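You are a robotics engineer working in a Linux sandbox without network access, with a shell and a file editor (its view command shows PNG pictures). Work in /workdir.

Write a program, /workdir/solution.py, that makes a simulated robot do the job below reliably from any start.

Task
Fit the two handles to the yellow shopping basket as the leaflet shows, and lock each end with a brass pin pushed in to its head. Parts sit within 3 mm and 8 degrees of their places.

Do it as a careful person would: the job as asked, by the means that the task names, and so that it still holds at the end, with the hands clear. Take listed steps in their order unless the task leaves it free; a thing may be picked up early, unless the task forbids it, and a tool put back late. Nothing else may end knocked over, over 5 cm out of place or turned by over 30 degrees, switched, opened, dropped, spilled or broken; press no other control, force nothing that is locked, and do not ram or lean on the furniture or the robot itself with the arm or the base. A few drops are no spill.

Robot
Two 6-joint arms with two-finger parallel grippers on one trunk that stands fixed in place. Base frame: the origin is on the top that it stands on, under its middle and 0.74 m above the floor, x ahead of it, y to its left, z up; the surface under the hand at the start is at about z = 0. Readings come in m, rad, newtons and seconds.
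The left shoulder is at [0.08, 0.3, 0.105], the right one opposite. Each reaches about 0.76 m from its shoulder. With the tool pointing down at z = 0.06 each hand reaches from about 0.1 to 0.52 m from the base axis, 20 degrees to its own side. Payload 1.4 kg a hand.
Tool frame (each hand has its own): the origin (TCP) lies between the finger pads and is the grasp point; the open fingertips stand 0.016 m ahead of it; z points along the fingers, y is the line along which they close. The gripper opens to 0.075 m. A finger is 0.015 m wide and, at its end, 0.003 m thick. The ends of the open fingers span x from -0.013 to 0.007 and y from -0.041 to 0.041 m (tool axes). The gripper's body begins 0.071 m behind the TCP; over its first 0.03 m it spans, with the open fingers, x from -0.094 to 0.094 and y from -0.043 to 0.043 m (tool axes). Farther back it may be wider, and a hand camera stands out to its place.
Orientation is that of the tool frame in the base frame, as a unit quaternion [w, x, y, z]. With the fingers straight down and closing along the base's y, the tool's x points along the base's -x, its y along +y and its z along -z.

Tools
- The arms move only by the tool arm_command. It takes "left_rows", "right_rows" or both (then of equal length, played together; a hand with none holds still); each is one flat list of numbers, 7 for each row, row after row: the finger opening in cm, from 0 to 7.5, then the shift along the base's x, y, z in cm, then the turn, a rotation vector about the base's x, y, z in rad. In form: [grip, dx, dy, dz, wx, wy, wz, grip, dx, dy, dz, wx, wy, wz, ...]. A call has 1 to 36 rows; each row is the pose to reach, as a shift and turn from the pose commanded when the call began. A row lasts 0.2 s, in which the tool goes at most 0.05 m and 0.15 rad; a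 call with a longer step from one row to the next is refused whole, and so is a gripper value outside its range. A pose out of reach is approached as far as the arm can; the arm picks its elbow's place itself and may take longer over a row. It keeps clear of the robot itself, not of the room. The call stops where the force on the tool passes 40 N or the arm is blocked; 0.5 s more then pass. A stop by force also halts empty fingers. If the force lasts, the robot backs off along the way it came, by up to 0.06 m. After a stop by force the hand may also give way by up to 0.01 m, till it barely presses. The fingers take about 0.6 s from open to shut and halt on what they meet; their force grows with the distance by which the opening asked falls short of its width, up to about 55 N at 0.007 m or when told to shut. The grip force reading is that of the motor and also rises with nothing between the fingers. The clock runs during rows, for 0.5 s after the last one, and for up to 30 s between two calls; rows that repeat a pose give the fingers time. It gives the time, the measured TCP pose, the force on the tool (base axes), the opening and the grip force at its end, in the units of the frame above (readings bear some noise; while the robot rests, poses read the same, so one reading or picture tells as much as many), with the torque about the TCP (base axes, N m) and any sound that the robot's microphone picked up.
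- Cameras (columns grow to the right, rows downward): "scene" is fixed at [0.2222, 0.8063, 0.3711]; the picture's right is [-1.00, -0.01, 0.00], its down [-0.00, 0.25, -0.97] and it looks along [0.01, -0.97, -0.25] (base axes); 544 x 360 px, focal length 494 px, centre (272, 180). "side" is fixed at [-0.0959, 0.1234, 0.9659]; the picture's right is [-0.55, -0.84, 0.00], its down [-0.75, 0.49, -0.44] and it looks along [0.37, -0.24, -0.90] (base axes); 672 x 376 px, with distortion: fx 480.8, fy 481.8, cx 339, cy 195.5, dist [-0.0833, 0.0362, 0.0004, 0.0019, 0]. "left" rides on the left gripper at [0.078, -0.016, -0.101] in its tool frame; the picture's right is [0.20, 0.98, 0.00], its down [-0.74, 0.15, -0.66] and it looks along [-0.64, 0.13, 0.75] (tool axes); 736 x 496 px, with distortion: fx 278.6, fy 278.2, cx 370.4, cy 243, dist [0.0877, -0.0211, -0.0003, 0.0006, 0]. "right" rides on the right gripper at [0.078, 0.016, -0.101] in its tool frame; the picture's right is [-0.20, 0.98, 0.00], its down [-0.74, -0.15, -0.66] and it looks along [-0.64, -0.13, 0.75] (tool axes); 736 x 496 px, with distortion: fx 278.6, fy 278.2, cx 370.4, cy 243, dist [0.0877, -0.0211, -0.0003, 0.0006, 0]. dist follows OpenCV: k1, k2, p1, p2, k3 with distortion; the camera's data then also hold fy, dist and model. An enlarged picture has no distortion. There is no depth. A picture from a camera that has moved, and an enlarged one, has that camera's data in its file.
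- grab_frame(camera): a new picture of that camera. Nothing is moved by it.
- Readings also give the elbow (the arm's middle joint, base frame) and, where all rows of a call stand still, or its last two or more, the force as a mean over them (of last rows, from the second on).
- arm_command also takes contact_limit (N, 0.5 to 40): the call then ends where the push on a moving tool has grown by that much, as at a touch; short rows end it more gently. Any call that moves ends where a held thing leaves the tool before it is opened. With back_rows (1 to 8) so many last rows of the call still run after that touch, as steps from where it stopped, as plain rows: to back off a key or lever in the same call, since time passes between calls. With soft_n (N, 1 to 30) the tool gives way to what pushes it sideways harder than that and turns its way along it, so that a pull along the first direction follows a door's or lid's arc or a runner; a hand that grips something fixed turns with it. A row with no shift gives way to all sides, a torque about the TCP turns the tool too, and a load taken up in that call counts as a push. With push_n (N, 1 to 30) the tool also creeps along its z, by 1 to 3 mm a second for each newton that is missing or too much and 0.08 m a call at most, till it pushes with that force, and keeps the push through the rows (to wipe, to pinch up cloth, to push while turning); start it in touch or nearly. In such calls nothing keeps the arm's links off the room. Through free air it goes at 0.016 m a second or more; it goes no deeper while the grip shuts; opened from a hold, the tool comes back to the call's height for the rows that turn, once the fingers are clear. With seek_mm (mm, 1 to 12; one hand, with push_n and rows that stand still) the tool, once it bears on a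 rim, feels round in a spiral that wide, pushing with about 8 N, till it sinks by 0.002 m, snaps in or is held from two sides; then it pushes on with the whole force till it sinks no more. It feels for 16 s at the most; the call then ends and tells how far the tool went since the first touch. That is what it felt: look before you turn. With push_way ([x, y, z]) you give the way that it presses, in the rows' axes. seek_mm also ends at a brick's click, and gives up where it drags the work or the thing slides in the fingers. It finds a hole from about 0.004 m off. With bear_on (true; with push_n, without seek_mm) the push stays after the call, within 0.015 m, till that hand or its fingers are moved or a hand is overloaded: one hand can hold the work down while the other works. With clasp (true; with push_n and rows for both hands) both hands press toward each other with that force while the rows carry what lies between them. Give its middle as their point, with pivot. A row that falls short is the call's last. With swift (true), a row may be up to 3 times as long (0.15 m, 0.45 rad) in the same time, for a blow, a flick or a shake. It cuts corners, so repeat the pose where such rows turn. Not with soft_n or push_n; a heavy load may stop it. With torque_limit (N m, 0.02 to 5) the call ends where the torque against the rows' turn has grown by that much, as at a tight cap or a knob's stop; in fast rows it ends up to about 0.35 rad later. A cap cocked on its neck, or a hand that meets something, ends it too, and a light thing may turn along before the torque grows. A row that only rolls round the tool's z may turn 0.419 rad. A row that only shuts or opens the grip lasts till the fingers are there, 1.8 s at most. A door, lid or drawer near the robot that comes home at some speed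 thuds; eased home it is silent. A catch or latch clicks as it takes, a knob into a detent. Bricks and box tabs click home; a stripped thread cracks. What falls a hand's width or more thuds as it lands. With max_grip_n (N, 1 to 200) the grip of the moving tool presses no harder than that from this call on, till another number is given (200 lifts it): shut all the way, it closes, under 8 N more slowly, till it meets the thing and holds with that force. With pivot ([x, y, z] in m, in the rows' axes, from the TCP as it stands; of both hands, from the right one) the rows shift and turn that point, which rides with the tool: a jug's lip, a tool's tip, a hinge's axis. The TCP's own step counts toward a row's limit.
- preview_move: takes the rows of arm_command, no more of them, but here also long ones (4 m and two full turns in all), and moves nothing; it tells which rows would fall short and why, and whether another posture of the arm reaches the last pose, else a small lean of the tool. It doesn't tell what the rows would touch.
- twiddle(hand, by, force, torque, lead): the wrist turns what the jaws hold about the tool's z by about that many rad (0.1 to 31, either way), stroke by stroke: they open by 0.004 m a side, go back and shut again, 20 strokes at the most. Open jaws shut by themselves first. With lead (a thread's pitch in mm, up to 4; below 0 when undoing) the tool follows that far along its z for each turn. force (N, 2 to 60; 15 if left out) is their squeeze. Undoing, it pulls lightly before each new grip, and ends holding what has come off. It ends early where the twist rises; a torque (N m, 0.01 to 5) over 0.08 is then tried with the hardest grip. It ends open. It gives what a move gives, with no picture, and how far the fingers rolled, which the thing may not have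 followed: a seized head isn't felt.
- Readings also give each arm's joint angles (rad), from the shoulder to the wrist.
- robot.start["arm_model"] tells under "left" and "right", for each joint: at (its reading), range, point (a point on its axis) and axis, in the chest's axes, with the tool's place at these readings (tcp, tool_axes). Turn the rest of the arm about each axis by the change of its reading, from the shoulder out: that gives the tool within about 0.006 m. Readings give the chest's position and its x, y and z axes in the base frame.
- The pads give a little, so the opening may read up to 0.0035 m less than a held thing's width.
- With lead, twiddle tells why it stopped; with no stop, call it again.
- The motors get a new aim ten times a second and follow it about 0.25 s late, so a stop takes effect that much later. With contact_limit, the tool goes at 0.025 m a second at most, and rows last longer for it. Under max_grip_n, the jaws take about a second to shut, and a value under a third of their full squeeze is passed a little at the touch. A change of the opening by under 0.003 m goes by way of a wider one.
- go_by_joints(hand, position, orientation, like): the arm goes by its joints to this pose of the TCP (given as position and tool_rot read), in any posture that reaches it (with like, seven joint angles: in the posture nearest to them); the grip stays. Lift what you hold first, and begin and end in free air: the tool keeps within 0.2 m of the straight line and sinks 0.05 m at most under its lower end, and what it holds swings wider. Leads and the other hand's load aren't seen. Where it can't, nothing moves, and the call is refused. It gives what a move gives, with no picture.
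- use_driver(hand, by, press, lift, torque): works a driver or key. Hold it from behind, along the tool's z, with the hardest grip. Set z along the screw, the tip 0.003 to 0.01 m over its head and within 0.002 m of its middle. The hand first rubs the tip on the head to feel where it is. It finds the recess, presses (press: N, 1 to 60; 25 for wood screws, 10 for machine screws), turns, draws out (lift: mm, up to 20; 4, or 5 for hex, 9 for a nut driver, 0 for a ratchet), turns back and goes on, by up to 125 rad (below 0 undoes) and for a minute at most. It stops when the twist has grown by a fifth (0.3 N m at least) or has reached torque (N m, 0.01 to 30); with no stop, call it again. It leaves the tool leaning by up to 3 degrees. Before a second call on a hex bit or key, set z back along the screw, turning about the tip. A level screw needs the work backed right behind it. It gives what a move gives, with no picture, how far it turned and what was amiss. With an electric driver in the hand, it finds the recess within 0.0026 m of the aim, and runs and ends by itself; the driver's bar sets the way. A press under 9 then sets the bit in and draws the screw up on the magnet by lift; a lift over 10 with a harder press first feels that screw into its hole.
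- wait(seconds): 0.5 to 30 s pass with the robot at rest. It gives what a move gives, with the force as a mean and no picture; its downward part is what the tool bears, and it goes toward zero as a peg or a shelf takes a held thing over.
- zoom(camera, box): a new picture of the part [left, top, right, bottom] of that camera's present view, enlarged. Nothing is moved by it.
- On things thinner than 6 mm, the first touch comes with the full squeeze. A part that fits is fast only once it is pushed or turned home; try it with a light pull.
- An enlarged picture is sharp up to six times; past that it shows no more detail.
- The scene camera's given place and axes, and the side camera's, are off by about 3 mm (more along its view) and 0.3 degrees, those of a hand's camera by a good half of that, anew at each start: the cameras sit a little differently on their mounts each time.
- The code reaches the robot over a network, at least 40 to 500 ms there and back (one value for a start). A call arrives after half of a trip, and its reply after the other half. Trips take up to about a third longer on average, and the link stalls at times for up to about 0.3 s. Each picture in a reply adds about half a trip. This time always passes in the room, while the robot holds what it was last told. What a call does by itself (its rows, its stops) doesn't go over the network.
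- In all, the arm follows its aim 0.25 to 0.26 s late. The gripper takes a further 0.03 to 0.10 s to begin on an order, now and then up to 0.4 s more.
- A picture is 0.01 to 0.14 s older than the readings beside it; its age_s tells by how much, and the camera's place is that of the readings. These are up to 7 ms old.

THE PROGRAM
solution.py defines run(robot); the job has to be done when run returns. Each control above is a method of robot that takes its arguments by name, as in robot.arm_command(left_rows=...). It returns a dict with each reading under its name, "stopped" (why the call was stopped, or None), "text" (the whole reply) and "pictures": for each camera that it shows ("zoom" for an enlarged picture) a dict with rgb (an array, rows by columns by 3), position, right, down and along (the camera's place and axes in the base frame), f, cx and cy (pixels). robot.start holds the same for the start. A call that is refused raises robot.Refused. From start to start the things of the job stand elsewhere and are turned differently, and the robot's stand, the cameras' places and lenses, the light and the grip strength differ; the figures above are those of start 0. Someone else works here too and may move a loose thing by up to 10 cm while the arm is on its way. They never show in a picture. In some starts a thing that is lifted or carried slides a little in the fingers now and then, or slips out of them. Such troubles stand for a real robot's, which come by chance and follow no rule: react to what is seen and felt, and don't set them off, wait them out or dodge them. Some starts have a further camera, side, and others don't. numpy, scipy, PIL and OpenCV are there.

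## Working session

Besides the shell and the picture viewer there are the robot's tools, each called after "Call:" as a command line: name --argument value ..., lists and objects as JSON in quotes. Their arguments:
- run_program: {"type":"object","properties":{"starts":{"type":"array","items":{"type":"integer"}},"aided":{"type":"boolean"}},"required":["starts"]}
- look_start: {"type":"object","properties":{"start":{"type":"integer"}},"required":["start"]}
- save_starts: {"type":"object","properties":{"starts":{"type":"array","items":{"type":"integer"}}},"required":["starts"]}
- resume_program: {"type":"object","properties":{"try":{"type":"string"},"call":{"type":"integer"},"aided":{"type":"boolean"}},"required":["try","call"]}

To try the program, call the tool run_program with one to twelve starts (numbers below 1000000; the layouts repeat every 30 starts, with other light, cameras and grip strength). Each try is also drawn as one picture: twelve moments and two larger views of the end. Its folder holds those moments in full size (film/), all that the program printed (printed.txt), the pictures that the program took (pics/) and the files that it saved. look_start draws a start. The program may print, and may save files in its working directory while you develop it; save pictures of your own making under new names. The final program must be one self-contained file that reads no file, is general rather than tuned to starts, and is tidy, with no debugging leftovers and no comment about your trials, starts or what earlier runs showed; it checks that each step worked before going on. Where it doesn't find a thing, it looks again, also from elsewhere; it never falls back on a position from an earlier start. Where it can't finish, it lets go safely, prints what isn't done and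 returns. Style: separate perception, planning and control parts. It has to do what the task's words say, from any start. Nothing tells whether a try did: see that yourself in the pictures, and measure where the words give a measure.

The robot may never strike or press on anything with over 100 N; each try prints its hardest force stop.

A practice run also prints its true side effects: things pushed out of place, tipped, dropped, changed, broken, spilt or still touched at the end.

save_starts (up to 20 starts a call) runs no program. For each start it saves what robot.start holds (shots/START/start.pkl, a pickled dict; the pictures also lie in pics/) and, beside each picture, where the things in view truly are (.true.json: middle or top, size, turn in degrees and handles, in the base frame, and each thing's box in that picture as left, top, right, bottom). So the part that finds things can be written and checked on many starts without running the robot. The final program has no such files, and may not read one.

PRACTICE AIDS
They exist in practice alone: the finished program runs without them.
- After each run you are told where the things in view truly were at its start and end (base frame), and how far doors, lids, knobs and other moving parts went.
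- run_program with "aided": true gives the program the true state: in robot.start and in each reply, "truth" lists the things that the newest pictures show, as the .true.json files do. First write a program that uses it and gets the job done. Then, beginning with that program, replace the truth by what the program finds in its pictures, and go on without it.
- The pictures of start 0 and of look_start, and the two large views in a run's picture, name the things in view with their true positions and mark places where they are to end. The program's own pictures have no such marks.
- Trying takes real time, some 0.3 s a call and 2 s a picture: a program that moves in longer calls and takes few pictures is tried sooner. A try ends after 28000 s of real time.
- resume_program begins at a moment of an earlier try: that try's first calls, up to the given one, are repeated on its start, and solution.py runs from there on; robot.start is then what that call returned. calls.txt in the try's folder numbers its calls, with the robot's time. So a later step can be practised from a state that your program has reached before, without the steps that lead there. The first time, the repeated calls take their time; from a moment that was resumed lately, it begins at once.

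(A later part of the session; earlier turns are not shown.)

```bash
cd /workdir && cat src/70_arm.py src/75_lookout.py devrun.py exp.py build.sh dev.py layouts.py; ls runs; ls
```

```text
# =============================================================================
# Control: one arm
# =============================================================================

class Stuck(Exception):
    """A step did not work."""


class Arm:
    """Moves one arm and takes its camera's pictures. It is given true poses and corrects for the readings' errors."""

    def __init__(self, robot, name, calibration):
        self.robot, self.name, self.side, self.calibration = robot, name, SIDES[name], calibration
        self.angles = None
        self.read(robot.start)
        self.opening = min(OPEN, self.gap)
        self.given_mount = inverse(self.reading) @ Picture(robot.start["pictures"][name]).camera
        self.balance = white_balance(robot.start["pictures"][name]["rgb"])
        self.lens = self._picture(robot.start["pictures"][name], self.camera, 0.06)
        self.lens.free = np.pad(self.lens.free[15:-15, 15:-15], 15)
        self.load = np.zeros((0, 4))

    def read(self, reply):
        w, *xyz = reply[f"{self.name}_tool_rot"]
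        self.reading = pose(reply[f"{self.name}_position"], Rotation.from_quat([*xyz, w]).as_matrix())
        before, self.angles = self.angles, joints_for(self.side, self.reading)
        if before is not None:
            self.calibration.moved(self.side, self.angles - before)
        self.gap = reply[f"{self.name}_finger_gap"]
        self.force = np.array(reply[f"{self.name}_contact_force"])
        self.reply = reply

    @property
    def tool(self):
        return self.calibration.true_tool(self.side, self.angles)

    @property
    def joints(self):
        return joints_for(self.side, self.tool)

    @property
    def mount(self):
        return self.given_mount @ self.calibration.seat(self.side)

    @property
    def camera(self):
        return self.tool @ self.mount

    def boxes(self):
        return arm_boxes(self.side, self.joints, self.gap)

    def space(self, obstacles):
        return Space(self.side, obstacles, self.gap, self.load, self.calibration.offsets(self.side))

    def rows(self, origin, poses):
        steps = [(self.opening * 100, *(100 * (p[:3, 3] - origin[:3, 3])), *rotvec(p @ inverse(origin))) for p in poses]
        return {f"{self.name}_rows": [round(float(value), 5) for step in steps for value in step]}

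    def follow(self, tools, **options):
        """Plays the poses as rows. Tells whether all of them were played."""
        origin, poses = self.reading, self.calibration.read_tools(self.side, np.array(tools))
        if np.isnan(poses).any():
            return False
        while len(poses):
            turns = length(rotvec(poses[:36] @ inverse(origin)))
            count = int(np.argmax(np.r_[turns > 2.4, True]))
            self.read(self.robot.arm_command(**self.rows(origin, poses[:count]), **options))
            if self.reply["stopped"] or any("out of reach" in key for key in self.reply):
                return False
            origin, poses = poses[count - 1], poses[count:]
        return True

    def along_joints(self, corners, speed=1.0):
        """Poses one row apart on a way through joint space, slower at both of its ends."""
        fine = np.concatenate([np.linspace(a, b, 200) for a, b in zip(corners, corners[1:])])
        tools = tool_frame(self.side, fine)
        effort = np.maximum.reduce([length(np.diff(tools[:, :3, 3], axis=0)) / 0.04,
                                    length(rotvec(tools[1:] @ inverse(tools[:-1]))) / 0.13,
                                    np.abs(np.diff(fine, axis=0)).max(1) / 0.16]) / speed
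        done = np.r_[0, np.cumsum(effort)]
        marks = np.linspace(0, done[-1], int(done[-1]) + 2)
        marks = np.sort(np.r_[marks[1:], marks[1] / 3, marks[-1] - marks[1] / 3])
        return tools[np.minimum(np.searchsorted(done, marks), len(tools) - 1)]

    def line(self, goal, step=0.015, **options):
        start = self.tool
        count = max(length(goal[:3, 3] - start[:3, 3]) / step, length(rotvec(goal @ inverse(start))) / 0.08)
        return self.follow(between(start, goal, int(count) + 1)[1:], **options)

    def settle(self, goal, within=0.6 * MM, tries=4, point=(0, 0, 0)):
        """Corrects what friction leaves between the tool's point and that of the goal."""
        for _ in range(tries):
            miss = carry(goal, point) - carry(self.tool, point)
            twisted = length(rotvec(goal @ inverse(self.tool))) > 0.015
            if length(miss) < within and not twisted:
                break
            self.line(goal if twisted else shifted(self.tool, miss))

    def grip(self, opening, **options):
        self.opening = float(np.clip(opening, 0, OPEN))
        self.read(self.robot.arm_command(**self.rows(np.eye(4), [np.eye(4)]), **options))

    def picture(self):
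        return self._picture(self.robot.grab_frame(camera=self.name)["pictures"][self.name], self.camera)

    def zoom(self, whole, points, margin=8):
        """An enlarged picture of the points; whole is a plain picture taken from here."""
        pixels = whole.pixels(points)
        size = np.array([whole.width, whole.height], float)
        low, high = np.clip(pixels.min(0) - margin, 0, size), np.clip(pixels.max(0) + margin, 0, size)
        half = size / 2 * np.clip(((high - low) / size).max(), 1 / 6, 0.9)
        middle = np.clip((low + high) / 2, half, size - half)
        box = [int(round(value)) for value in (*(middle - half), *(middle + half))]
        return self._picture(self.robot.zoom(camera=self.name, box=box)["pictures"]["zoom"], whole.camera)

    def _picture(self, data, camera, margin=0.02):
        picture = Picture(data, self.balance)
        picture.camera = camera
        picture.cover([carry(camera @ inverse(self.mount), piece) for piece in gripper_pieces(self.gap)], margin)
        return picture


# =============================================================================
# Control: both arms, and looking about
# =============================================================================

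class Station:
    """Both arms and what is known of the table."""

    def __init__(self, robot):
        self.rng = np.random.default_rng(0)
        self.calibration = Calibration()
        self.arms = [Arm(robot, name, self.calibration) for name in SIDES]
        self.views = {arm: Viewpoints(arm.side, arm.mount, arm.lens, self.rng) for arm in self.arms}
        self.scene = Scene()

    def other(self, arm):
        return self.arms[1 - self.arms.index(arm)]

    def space(self, arm, without=None):
        return arm.space(self.scene.obstacles(without) + self.other(arm).boxes())

    def move(self, arm, joints, margin=0.018, speed=1.0):
        path = self.space(arm).path(arm.joints, joints, margin, self.rng)
        return path is not None and arm.follow(arm.along_joints(path, speed))

    def rest(self, arm):
        if np.abs(arm.joints - rest_joints(arm.side)).max() > 0.1:
            self.move(arm, rest_joints(arm.side))

    def go_to_view(self, arm, scores):
        """Brings the camera to the best place that it can get to, and gives that place's index."""
        for index in self.views[arm].ranked(scores, self.space(arm), arm.joints)[:4]:
            if self.move(arm, self.views[arm].joints[index]):
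                return index
        return None

    def look(self, arm):
        """Takes a picture, and learns from the basket if it shows. Gives the picture and whether it does."""
        picture = arm.picture()
        picture.cover([box.corners() for box in self.other(arm).boxes() + arm.boxes()[:2]], 0.02)
        fit = locate_basket(picture, self.scene.basket)
        if not is_basket(fit):
            return picture, False
        sight = arm.side, arm.angles, arm.given_mount, inverse(picture.camera) @ fit.frame, fit.information
        if self.scene.basket is None or not self.calibration.sight(*sight):
            self.calibration.basket_moved(fit.frame)
            self.calibration.sight(*sight)
        self.scene.basket, picture.camera = self.calibration.basket, arm.camera
        trace('look', arm.name, '%.2f' % fit.likeness, fit.edges, 'chi %.1f' % self.calibration.surprise, self.scene.basket)
        return picture, True

    def get_bearings(self):
        """Finds the basket and looks at it with each hand at several rolls, which tells the arms' errors."""
        for arm in self.arms:
            arm.follow(arm.along_joints([arm.joints, arm.joints - (0, 0.25, 0, 0, 0, 0), rest_joints(arm.side)]))
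        middle = np.array(list(itertools.product(np.linspace(0.1, 0.45, 6), np.linspace(-0.22, 0.22, 7), (0.05,))))
        for arm in self.arms:
            views, sights = self.views[arm], 0
            untried = np.ones(len(views.joints))
            for roll in (-1.5, 0, 1.5, -0.8, 0.8, -1.5, 0):
                points = middle if self.scene.basket is None else basket_hull(self.scene.basket).corners()
                share = views.sees(points, self.other(arm).boxes()).mean(1)
                near = np.minimum(1, 0.36 / length(views.eyes - points.mean(0)))
                index = self.go_to_view(arm, untried * share ** 3 * near * np.exp(-(views.joints[:, 5] - roll * arm.side) ** 2))
                if index is not None:
                    untried[views.travel(views.joints[index]) < 0.08] = 0
                    sights += self.look(arm)[1]
                if sights == 3:
                    break
            self.rest(arm)
        if self.scene.basket is None:
            raise Stuck("the basket was not found")

    def sweep(self):
        """Pictures that show each part of the table about twice, and the pins in them."""
        cells = table_grid(0.025).reshape(-1, 3)
        cells = cells[in_work_area(cells) & (basket_hull(self.scene.basket).distance(cells) > 0.01)]
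        cells = cells[np.all([box.distance(cells) > 0.005 for box in ROBOT_BOXES], 0)]
        wanted, pictures, spots = np.ones(len(cells)), [], []
        for arm in self.arms:
            views = self.views[arm]
            sight = views.eyes[:, None] - cells
            worth = views.sees(cells, [basket_hull(self.scene.basket), *self.other(arm).boxes()[2:5]])
            worth = worth * ramp(sight[..., 2] / length(sight), 0.45, 0.8) * ramp(cells[:, 1] * arm.side, -0.15, 0)
            for _ in range(6):
                scores = worth @ wanted
                index = self.go_to_view(arm, scores) if scores.max() > 14 else None
                if index is None:
                    break
                picture, _ = self.look(arm)
                wanted *= 1 - 0.75 * worth[index] * picture.shows(picture.pixels(cells))
                worth[views.travel(views.joints[index]) < 0.05] = 0
                pictures.append(picture)
                trace('sweep', round(scores[index]), round(wanted.sum()), picture.eye)
                for place in brass_spots(picture, [basket_hull(self.scene.basket)]):
                    if all(length(place - spot) > 0.025 for spot in spots):
                        spots.append(place)
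                        arm.zoom(picture, place + 0.03 * CUBE)
            self.rest(arm)
        return pictures

import pickle
np.set_printoptions(precision=4,suppress=True,linewidth=160)
class Tap:
    """development wrapper: records every call"""
    def __init__(s,robot): s.r=robot; s.start=robot.start; s.Refused=robot.Refused; s.log=[]; s.last={k:v for k,v in robot.start.items() if k not in('pictures','text','arm_model')}; s.truth=robot.start.get('truth'); s.n=0; s.note=''; s.extra=None
    def __getattr__(s,name):
        if name.startswith('__'): raise AttributeError(name)
        def call(**kw):
            s.n+=1
            r=getattr(s.r,name)(**kw)
            if 'left_position' in r: s.last={k:v for k,v in r.items() if k not in('pictures','text','truth')}
            if r.get('truth'): s.truth=r['truth']
            odd={k:r[k] for k in r if not k.startswith(('left_','right_','chest','left joints','right joints')) and k not in('time','stopped','text','pictures','truth')}
            if name not in('grab_frame','zoom','preview_move') and (r.get('stopped') or odd): print('   [call',s.n,name,r.get('stopped'),odd,']')
            s.log.append(dict(n=s.n,name=name,kw=kw,read=s.last,truth=r.get('truth'),text=r['text'],note=s.note,extra=s.extra() if s.extra else None))
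            return r
        return call
    def save(s): pickle.dump(s.log,open('dump.pkl','wb'))
def things(t,name): return [x for x in t if x['name']==name]
def tframe(x,z=0): return upright(x['centre'][0],x['centre'][1],wrap(np.radians(x['yaw']+90),np.pi),z)
def pinframe(x): return upright(*x['centre'][:2],np.radians(x['yaw']+90),.0055)@pose((-.008,0,0))
def mmdeg(T): return (six(T)*[1e3,1e3,1e3,57.3,57.3,57.3]).round(1)
TAP=[]
def trace(*a):
    f=lambda x:(mmdeg(x) if x.shape==(4,4) else x.round(3)) if isinstance(x,np.ndarray) else (round(float(x),4) if isinstance(x,(float,np.floating)) else x)
    print(('%d %.0fs'%(TAP[0].n,TAP[0].last['time'])) if TAP else '',*map(f,a))
import threading,os,time as _time,sys,traceback
LIMIT=600
def run(robot):
    robot=Tap(robot); TAP[:]=[robot]; t0=_time.time(); me=threading.get_ident()
    def bark():
        print('WATCHDOG'); print(''.join(traceback.format_stack(sys._current_frames()[me]))); sys.stdout.flush()
        try: robot.save()
        finally: os._exit(3)
    dog=threading.Timer(LIMIT,bark); dog.daemon=True; dog.start()
    try: go(robot)
    finally: dog.cancel(); robot.save(); print('real %.0f s'%(_time.time()-t0),'cpu %.0f'%_time.process_time(),'calls',robot.n,'sim',robot.last['time'],'began',_time.strftime('%H:%M:%S',_time.gmtime(t0)))
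LIMIT=600
def go(robot):
    S=Station(robot); robot.extra=lambda:{a.name:(a.tool,a.mount) for a in S.arms}|{'basket':S.scene.basket}
    S.get_bearings(); robot.note='sweep'
    P=S.sweep()
    pickle.dump(dict(cams=[p.camera for p in P],free=[np.packbits(p.free>0) for p in P],basket=S.scene.basket,cal=S.calibration.state),open('sweep.pkl','wb'))
#!/bin/sh
cd /workdir; cat src/*.py devrun.py ${1:-exp.py} > solution.py; python3 -m py_compile solution.py
import glob,json,pickle,os,sys
for f in sorted(glob.glob('/workdir/src/*.py')): exec(compile(open(f).read(),f,'exec'))
np.set_printoptions(precision=4,suppress=True,linewidth=160)
def loadpic(run,n):
    f=glob.glob(f'{run}/pics/{n:03d}_*.json')[0]; P=json.load(open(f))
    P['rgb']=cv2.imread(f[:-5]+'.png')[:,:,::-1].copy(); return Picture(P)
def bgr(p): return np.clip(p.rgb[:,:,::-1],0,255).astype(np.uint8).copy()
def tile(ims,n,out='/workdir/tmp/a.png',k=1):
    H=max(i.shape[0] for i in ims);W=max(i.shape[1] for i in ims)
    cs=[np.pad(i,((0,H-i.shape[0]),(0,W-i.shape[1]),(0,0))) for i in ims]
    while len(cs)%n: cs.append(np.zeros_like(cs[0]))
    im=np.vstack([np.hstack(cs[i:i+n]) for i in range(0,len(cs),n)])
    if k!=1: im=cv2.resize(im,None,fx=k,fy=k,interpolation=cv2.INTER_AREA)
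    cv2.imwrite(out,im)
def dots(im,uv,col,k=1,r=1):
    for u,v in np.reshape(uv,(-1,2)):
        if abs(u)<5000 and abs(v)<5000: cv2.circle(im,(int(((u+.5)*k-.5)*16),int(((v+.5)*k-.5)*16)),int(r*16),col,-1,cv2.LINE_AA,4)
def toolpose(d,h):
    q=d[h+'_tool_rot']; return pose(d[h+'_position'],Rotation.from_quat([*q[1:],q[0]]).as_matrix())
def draw(P,k=1):
    im=bgr(P); im[P.free==0]=im[P.free==0]//2+np.array([60,0,0],np.uint8)
    return cv2.resize(im,None,fx=k,fy=k,interpolation=cv2.INTER_CUBIC) if k!=1 else im
def draw_basket(P,T,k=1,im=None):
    im=draw(P,k) if im is None else im
    m=WEAVE_MODEL.match(P,T,1.5*MM); dots(im,P.pixels(carry(T,m.points)),(0,0,255),k,1)
    for lo,hi in socket_boxes(): dots(im,P.pixels(carry(T,np.array(list(itertools.product(*zip(lo,hi)))))),(255,0,255),k,1.2)
    return im
def draw_outline(model,P,T,k=1,im=None,reach=MM):
    im=draw(P,k) if im is None else im
    pts,_,_=model.outline(carry(inverse(T),P.eye)); dots(im,P.pixels(carry(T,pts)),(255,0,0),k,1.3)
    m=match_outline(model,P,T,reach); dots(im,m.pixels,(0,0,255),k,1.1)
    return im
def mmdeg(T): return (six(T)*[1e3,1e3,1e3,57.3,57.3,57.3]).round(2)
def loadrun(run):
    """log entries of a run, with 'file' set on those that took a picture"""
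    run=glob.glob(f'/workdir/runs/{run:03d}_*')[0] if isinstance(run,int) else run
    L=pickle.load(open(run+'/dump.pkl','rb'))
    F=[f for f in sorted(glob.glob(run+'/pics/*.json'),key=lambda f:int(os.path.basename(f).split('_')[0])) if not os.path.basename(f).startswith('000') and 'true' not in f]
    E=[e for e in L if e['name'] in('grab_frame','zoom')]
    F=F[len(F)-len(E):]
    for e,f in zip(E,F): e['file']=f
    return L
def entrypic(e):
    f=e['file']; P=json.load(open(f)); P['rgb']=cv2.imread(f[:-5]+'.png')[:,:,::-1].copy(); h=e['kw']['camera']
    first=sorted(glob.glob(os.path.dirname(f)+f'/*_{h}.png'))[0]
    P=Picture(P,white_balance(cv2.imread(first)[:,:,::-1])); P.h=h
    if h in SIDES:
        P.tool=toolpose(e['read'],h); P.mount=inverse(P.tool)@P.camera; P.gap=e['read'][h+'_finger_gap']
        if e.get('extra'): P.tool,P.mount=e['extra'][h]; P.camera=P.tool@P.mount
        P.cover([carry(P.tool,p) for p in gripper_pieces(P.gap)],0.02)
    return P
def survey(run):
    """plain pictures of a survey run, with the cameras of the final calibration"""
    L=loadrun(run); D=pickle.load(open(run+'/sweep.pkl','rb')); cal=Calibration(); cal.state=D['cal'].copy()
    for side in(1,-1): cal.state[cal._of(side)][cal.PASSING]=0
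    out=[];zooms=[]
    for e in L:
        if e['name'] not in('grab_frame','zoom'): continue
        P=entrypic(e); h=e['kw']['camera']; side=SIDES[h]; raw=Picture(dict(json.load(open(e['file'])),rgb=P.rgb))
        rd=toolpose(e['read'],h); ang=joints_for(side,rd); P.camera=cal.true_tool(side,ang)@inverse(rd)@raw.camera@cal.seat(side)
        o=[k for k in SIDES if k!=h][0]; oj=joints_for(-side,cal.true_tool(-side,joints_for(-side,toolpose(e['read'],o))))
        P.cover([b.corners() for b in arm_boxes(-side,oj,OPEN)+arm_boxes(side,joints_for(side,cal.true_tool(side,ang)),OPEN)[:2]],.02)
        P.note=e['note']; (out if e['name']=='grab_frame' else zooms).append(P)
    truth=[]
    for e in L:
        for x in e['truth'] or []:
            if not any(y['name']==x['name'] and length(np.array(y['centre'])-x['centre'])<.004 for y in truth): truth.append(x)
    return out,zooms,D['basket'],truth
from dev import *
def alltruth(s):
    out=[]
    for f in glob.glob(f'shots/{s}/pics/*.true.json'):
        for x in json.load(open(f))['things']:
            if not any(y['name']==x['name'] and y['centre']==x['centre'] for y in out): out.append(x)
    return out
if __name__=='__main__':
  ims=[]
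  for s in range(30):
    t=alltruth(s); k=520
    im=np.full((320,520,3),255,np.uint8)
    px=lambda p:np.c_[260-np.asarray(p)[...,1]*k,300-np.asarray(p)[...,0]*k]
    def rect(f,hx,hy,col,th=1): cv2.polylines(im,[(px(carry(f,[(hx,hy,0),(hx,-hy,0),(-hx,-hy,0),(-hx,hy,0)]))*16).astype(np.int32)],True,col,th,cv2.LINE_AA,4)
    for y in(-.3,.3): rect(upright(.06,y,0),.04,.04,(0,0,0))
    cv2.circle(im,(260,300),26,(0,0,0))
    for x in t:
        f=upright(*x['centre'][:2],np.radians(x['yaw'])); h=np.array(x['size'])/2
        if x['name']=='shopping basket':
            g=f@upright(0,0,np.pi/2); rect(g,.107,.072,(0,170,220),2)
            for a in(-.05,.05):
                for b in(-.08,.08): rect(g@pose((a,b,0)),.012,.009,(0,0,255))
        elif x['name']=='brass pin': rect(f,.0155 if x['tilt'] else .005,.005,(255,0,0),2)
        elif x['name']=='basket handle': rect(f,h[0],h[1],(0,60,140),2)
        else: rect(f,h[0],h[1],(130,130,130))
    cv2.putText(im,str(s),(5,25),0,.8,(0,0,0),2); cv2.rectangle(im,(0,0),(519,319),(0,0,0))
    ims.append(im)
  tile(ims[:15],3,'tmp/l0.png'); tile(ims[15:],3,'tmp/l1.png')
003_start0
004_start4
005_start0
006_start4
007_start4
008_start4
009_start4
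010_start4
011_start4
012_start4
013_start4
014_start4
014_start5
014_start6
015_start4
016_start4
017_start4
018_start4
019_start0
019_start1
019_start10
019_start12
019_start15
019_start21
019_start22
019_start23
019_start3
019_start7
019_start8
019_start9
__pycache__
ba.py
build.sh
cat.py
crop.py
dev.py
devrun.py
exp.py
kin_fit.py
layouts.py
lib0.py
lib1.py
mont.py
pics
runs
shots
solution.py
src
start0
summ.py
t.py
t2.py
tmp
```

View /workdir/tmp/l0.png

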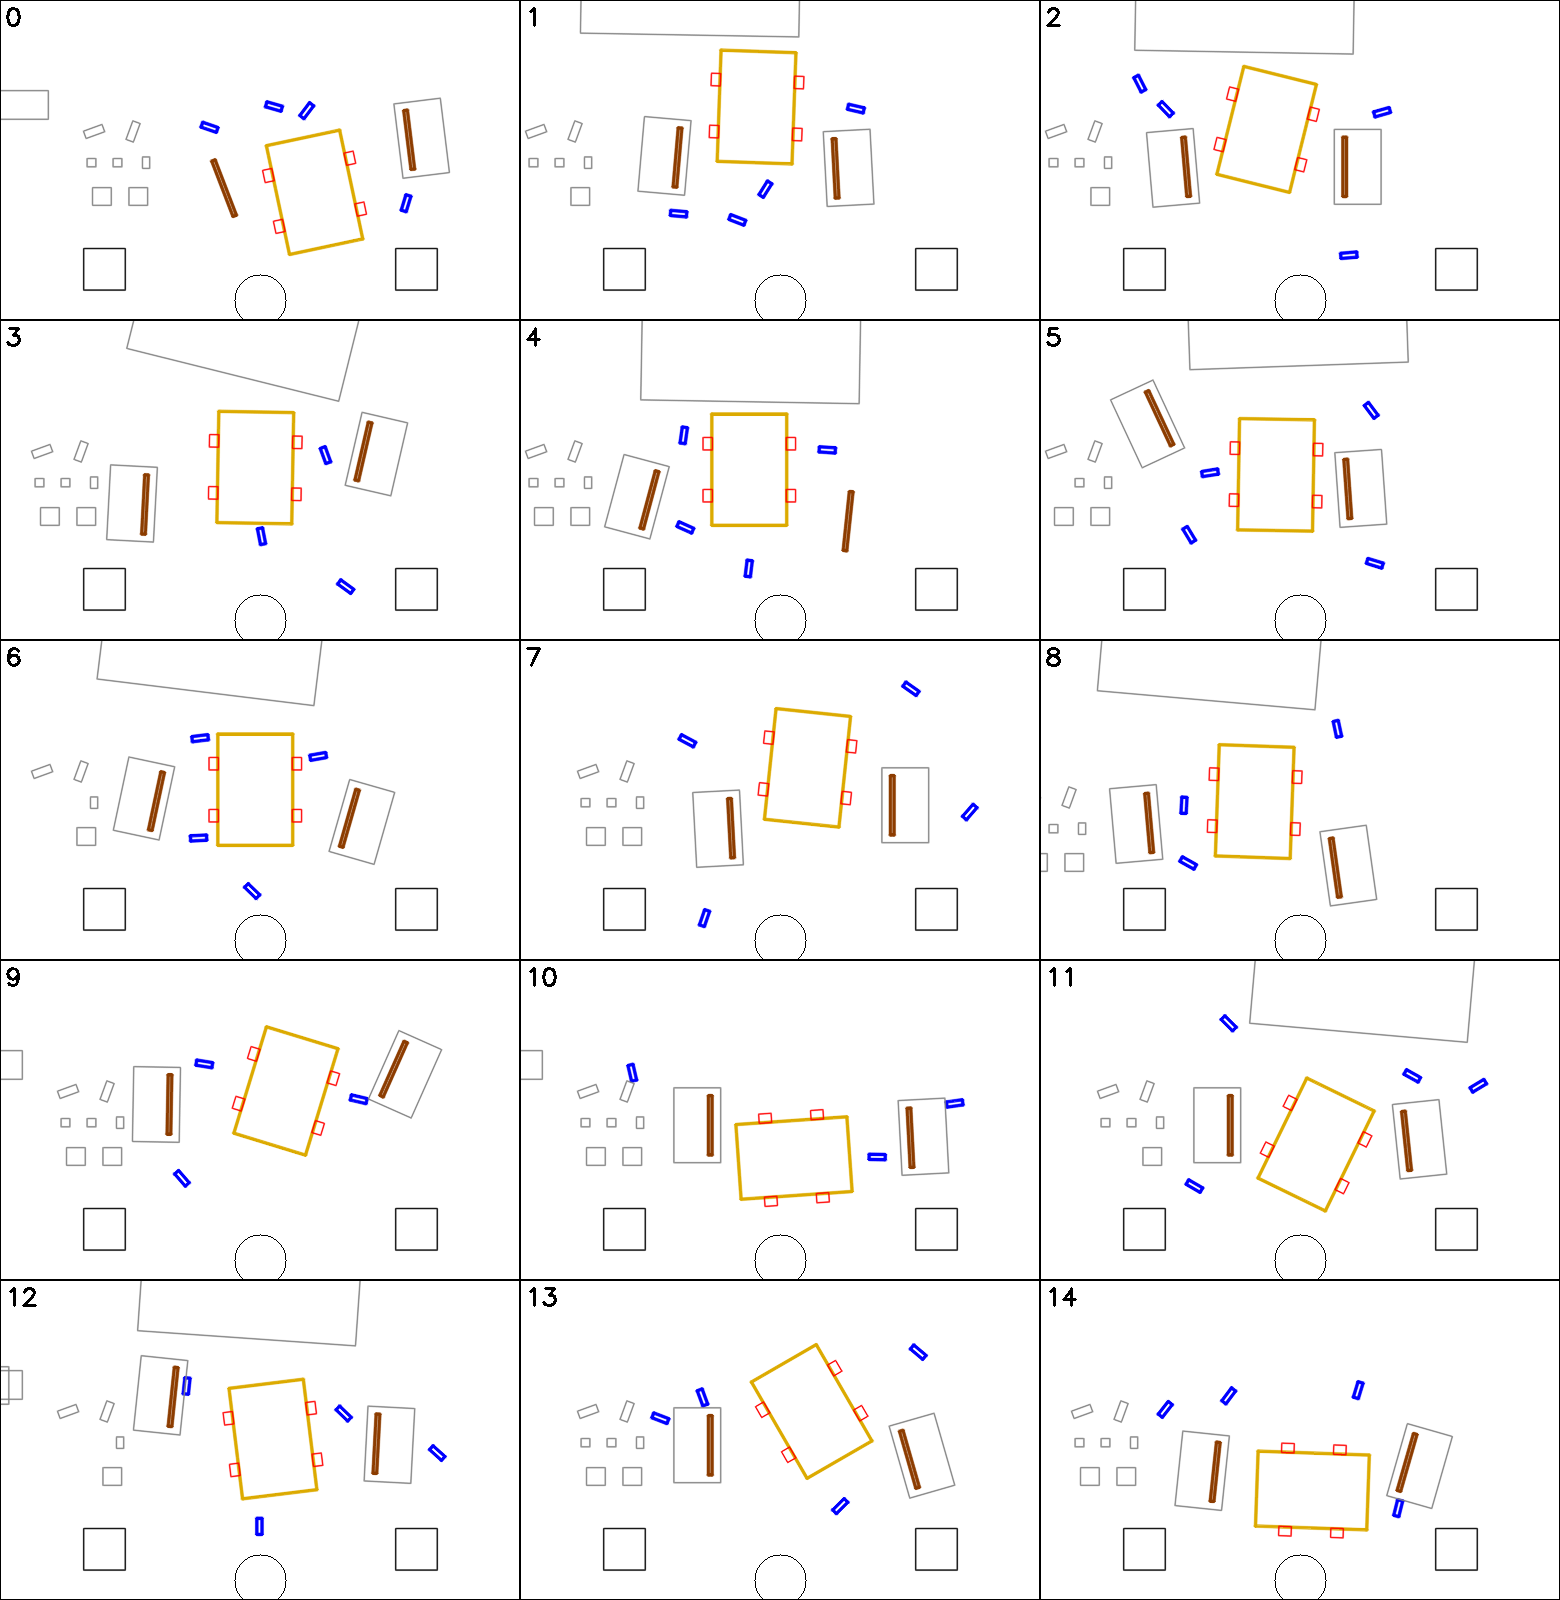

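View /workdir/tmp/l1.png

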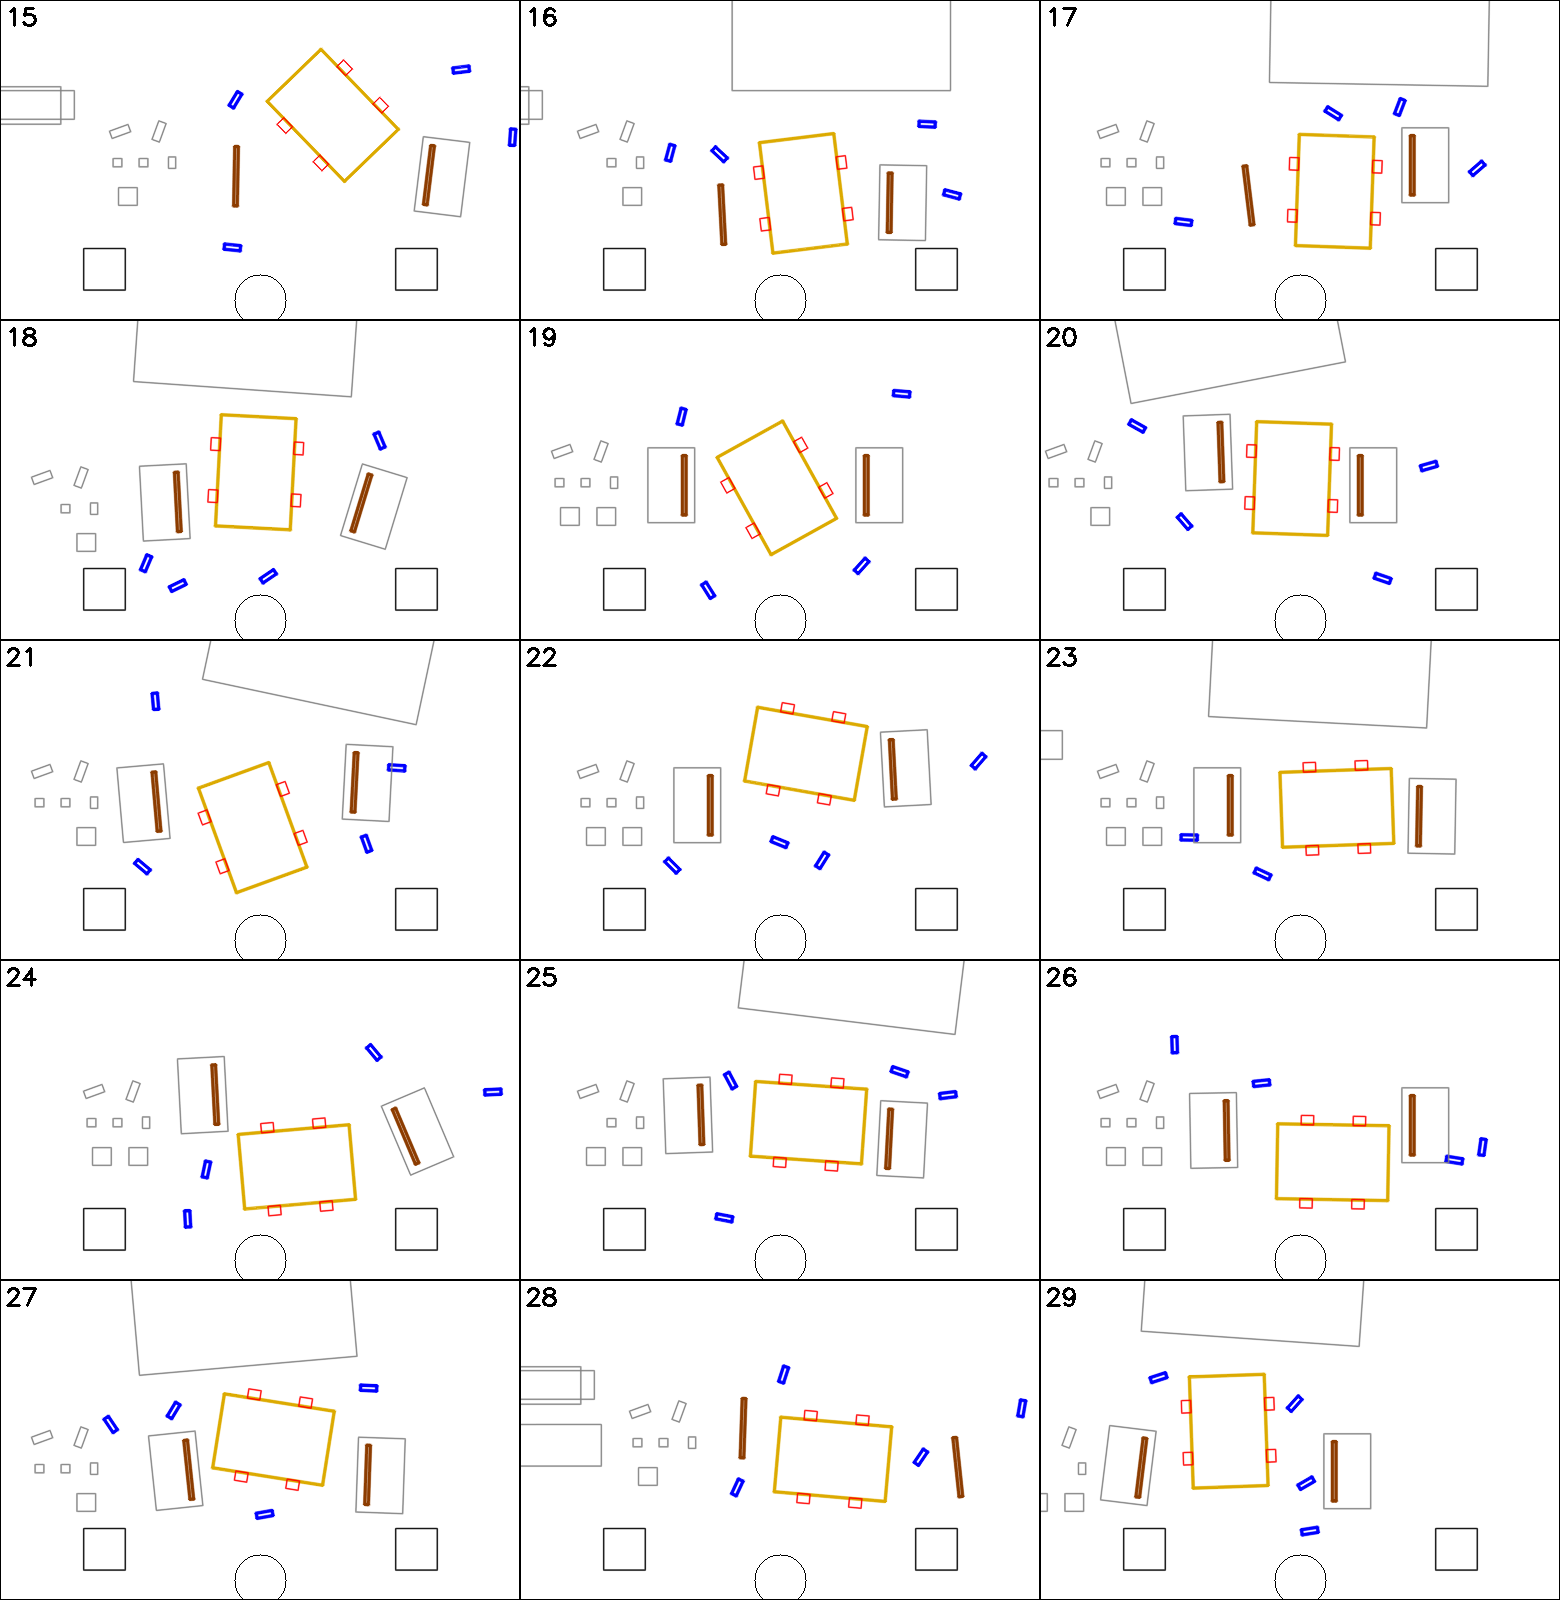

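View /workdir/start0/pics/000_side.png

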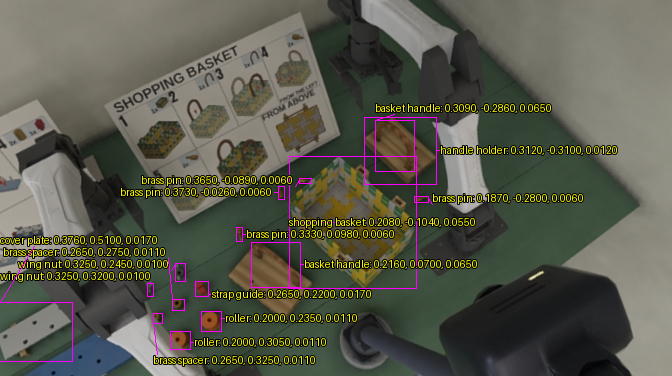

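```bash
cd /workdir && ls runs/018_start4 runs/018_start4/pics runs/011_start4; cat runs/018_start4/printed.txt | head -80; ls tmp
```

```text
runs/011_start4:
aligned.pkl
calls.txt
dump.pkl
film
film.png
in.pkl
pics
printed.txt
solution.py

runs/018_start4:
calls.txt
dump.pkl
film
film.png
pics
printed.txt
solution.py

runs/018_start4/pics:
108_zoom.json
108_zoom.png
113_left.json
113_left.png
118_left.json
118_left.png
119_zoom.json
119_zoom.png
126_left.json
126_left.png
127_zoom.json
127_zoom.png
130_left.json
130_left.png
131_zoom.json
131_zoom.png
135_left.json
135_left.png
136_zoom.json
136_zoom.png
137_right.json
137_right.png
138_zoom.json
138_zoom.png
144_left.json
144_left.png
148_left.json
148_left.png
149_zoom.json
149_zoom.png
150_right.json
150_right.png
151_zoom.json
151_zoom.png
153_left.json
153_left.png
155_left.json
155_left.png
156_zoom.json
156_zoom.png
157_right.json
157_right.png
158_zoom.json
158_zoom.png
161_left.json
161_left.png
163_left.json
163_left.png
164_zoom.json
164_zoom.png
165_right.json
165_right.png
166_zoom.json
166_zoom.png
168_left.json
168_left.png
169_zoom.json
169_zoom.png
170_right.json
170_right.png
171_zoom.json
171_zoom.png
175_left.json
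175_left.png
176_zoom.json
176_zoom.png
177_right.json
177_right.png
178_zoom.json
178_zoom.png
184_left.json
184_left.png
186_left.json
186_left.png
189_left.json
189_left.png
191_left.json
191_left.png
192_zoom.json
192_zoom.png
193_right.json
193_right.png
194_zoom.json
194_zoom.png
196_left.json
196_left.png
198_left.json
198_left.png
200_left.json
200_left.png
202_left.json
202_left.png
203_zoom.json
203_zoom.png
204_right.json
204_right.png
205_zoom.json
205_zoom.png
209_left.json
209_left.png
210_zoom.json
210_zoom.png
211_right.json
211_right.png
212_zoom.json
212_zoom.png
go right [-0.14 -0.25  1.51  1.27  0.08  0.12] room 0.03
see left like 0.98 304 True chi 1.2 [289.8  60.7  -0.4  -0.1  -0.1   0.3]
go left [-1.29 -0.49  2.56  0.54 -0.21 -0.34] room 0.026590950660950633
pin 0.86 72 [ 97.7  62.4   5.    0.1   0.1 -97.3] [101.   68.9   5.5  -0.   -0.  -97. ]
   [call 12 arm_command None {'left hand out of reach, approached as far as the arm can': "row 1 (row 1: the arm would meet the robot's body; short by 0.003 m and 0.0 rad)"} ]
[-0.2  0.1  0.9] [-1.9  0.3 -1.9  0.1 -0.2 -0.1]
gap 0.0094 [-1.2  0.   0.5]
[(4, np.float64(0.0119)), (2, np.float64(0.0111)), (0, np.float64(0.0105)), (-2, np.float64(0.0102)), (-4, np.float64(0.0085)), (-6, np.float64(0.0068)), (-8, np.float64(0.0054)), (-10, np.float64(0.0045)), (-12, np.float64(0.0043)), (-14, np.float64(0.0043)), (-16, np.float64(0.0031))]
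go left [-0.47 -0.84  2.55  0.8  -0.31 -1.12] room 0.01737961672428152
  in basket [-48.1 122.2  94.9  19.6 -20.  -88.8] F [-0.7  0.5  1.1] [([0.29, 0.061, 0.055], -90.0, 0), ([0.29, 0.141, 0.133], -90.0, 0), ([0.241, 0.179, 0.094], 180.0, 91)] 0.0094
  in basket [-48.8 114.9  90.2  19.5 -19.6 -88.9] F [1.1 0.  1.3] [([0.29, 0.061, 0.055], -90.0, 0), ([0.29, 0.141, 0.133], -90.0, 0), ([0.24, 0.171, 0.09], 180.0, 91)] 0.0094
  in basket [-49.9 115.2  88.2  19.6 -19.4 -88.9] F [-0.6  0.4 -0.7] [([0.29, 0.061, 0.055], -90.0, 0), ([0.29, 0.141, 0.133], -90.0, 0), ([0.239, 0.172, 0.088], 180.0, 90)] 0.0094
-2
  in basket [-50.8 111.8  88.3  19.3 -19.7 -88.5] F [1.5 0.6 0.7] [([0.29, 0.061, 0.055], -90.0, 0), ([0.29, 0.141, 0.133], -90.0, 0), ([0.238, 0.168, 0.088], -180.0, 91)] 0.0094
-5
  in basket [-50.  109.   87.8  20.1 -19.5 -88.1] F [-0.7  1.3 -0.9] [([0.29, 0.06, 0.055], -90.0, 0), ([0.29, 0.141, 0.133], -90.0, 0), ([0.239, 0.165, 0.087], -180.0, 90)] 0.0094
-8
  in basket [-49.5 108.1  88.3  19.7 -19.6 -88.8] F [-1.2  0.7  0.3] [([0.291, 0.057, 0.055], -90.0, 0), ([0.291, 0.137, 0.133], -90.0, 0), ([0.241, 0.161, 0.088], 180.0, 90)] 0.0094
-11
  in basket [-49.3 104.2  89.3  19.7 -20.  -89.1] F [0.2 1.1 0.7] [([0.292, 0.055, 0.055], -89.0, 0), ([0.291, 0.135, 0.133], -89.0, 0), ([0.24, 0.154, 0.089], -180.0, 91)] 0.0094
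-13
  in basket [-48.8  98.9  89.3  19.4 -19.9 -88.7] F [-1.4  0.7 -0.3] [([0.292, 0.054, 0.055], -89.0, 0), ([0.29, 0.135, 0.133], -89.0, 0), ([0.24, 0.148, 0.089], -179.0, 91)] 0.0094
  in basket [-48.7 121.4  89.1  19.1 -20.2 -88.5] F [ 0.7 -0.3  0.6] [([0.292, 0.054, 0.055], -89.0, 0), ([0.29, 0.135, 0.133], -89.0, 0), ([0.24, 0.148, 0.088], -177.0, 98)] 0.0205
  in basket [-48.1 122.   86.5   4.  -27.4 -90.7] F [ 0.7 -0.3  1.1] [([0.292, 0.054, 0.055], -89.0, 0), ([0.29, 0.135, 0.133], -89.0, 0), ([0.24, 0.148, 0.088], -177.0, 98)] 0.0
push 8 [-49.4 111.9  85.8]
  in basket [-48.7 114.4  84.9   4.  -27.3 -91. ] F [0.4 0.  0.8] [([0.292, 0.054, 0.055], -89.0, 0), ([0.29, 0.135, 0.133], -89.0, 0), ([0.24, 0.148, 0.088], -177.0, 98)] 0.0
push 5 [-49.6 109.7  85.1]
  in basket [-48.9 112.6  84.5   4.  -27.1 -91. ] F [-0.8  1.3  0.3] [([0.292, 0.054, 0.055], -89.0, 0), ([0.29, 0.135, 0.133], -89.0, 0), ([0.24, 0.147, 0.088], -179.0, 98)] 0.0
push 3 [-50.2 106.2  87. ]
  in basket [-49.5 109.2  86.1   4.2 -27.3 -91.1] F [1.1 1.1 1.5] [([0.292, 0.054, 0.055], -89.0, 0), ([0.29, 0.134, 0.133], -89.0, 0), ([0.24, 0.143, 0.089], -179.0, 94)] 0.0
push 1 [-50.  105.9  87.2]
  in basket [-49.4 108.8  86.2   4.2 -27.4 -91. ] F [-0.4  0.9 -0.5] [([0.292, 0.054, 0.055], -89.0, 0), ([0.29, 0.134, 0.133], -89.0, 0), ([0.24, 0.143, 0.089], -179.0, 93)] 0.0
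push -1 [-48.3 104.   87.3]
  in basket [-47.6 107.4  86.5   4.1 -28.  -91. ] F [0.5 1.1 0.5] [([0.292, 0.054, 0.055], -89.0, 0), ([0.29, 0.134, 0.133], -89.0, 0), ([0.24, 0.141, 0.089], -179.0, 92)] 0.0
push -3 [-49.6 100.3  86.1]
  in basket [-47.9 107.2  85.2   3.8 -27.2 -91.8] F [-0.4  1.   0.8] [([0.292, 0.051, 0.055], -88.0, 0), ([0.29, 0.131, 0.133], -88.0, 0), ([0.239, 0.137, 0.089], -178.0, 91)] 0.0
push -6 [-49.4  97.4  86.2]
  in basket [-47.4 107.4  85.1   3.7 -27.1 -92.4] F [1.8 0.1 1.6] [([0.293, 0.048, 0.055], -87.0, 0), ([0.29, 0.129, 0.133], -87.0, 0), ([0.239, 0.134, 0.089], -178.0, 92)] 0.0
  in basket [-46.7 142.6  86.    3.2 -27.7 -92.5] F [-0.2  0.8  0.3] [([0.293, 0.048, 0.055], -87.0, 0), ([0.29, 0.129, 0.133], -87.0, 0), ([0.239, 0.134, 0.089], -177.0, 93)] 0.0398
real 139 s cpu 6 calls 95 sim 169.1 began 02:41:44
a.png
b.png
cal8.pkl
l0.png
l1.png
m1.png
m2.png
```

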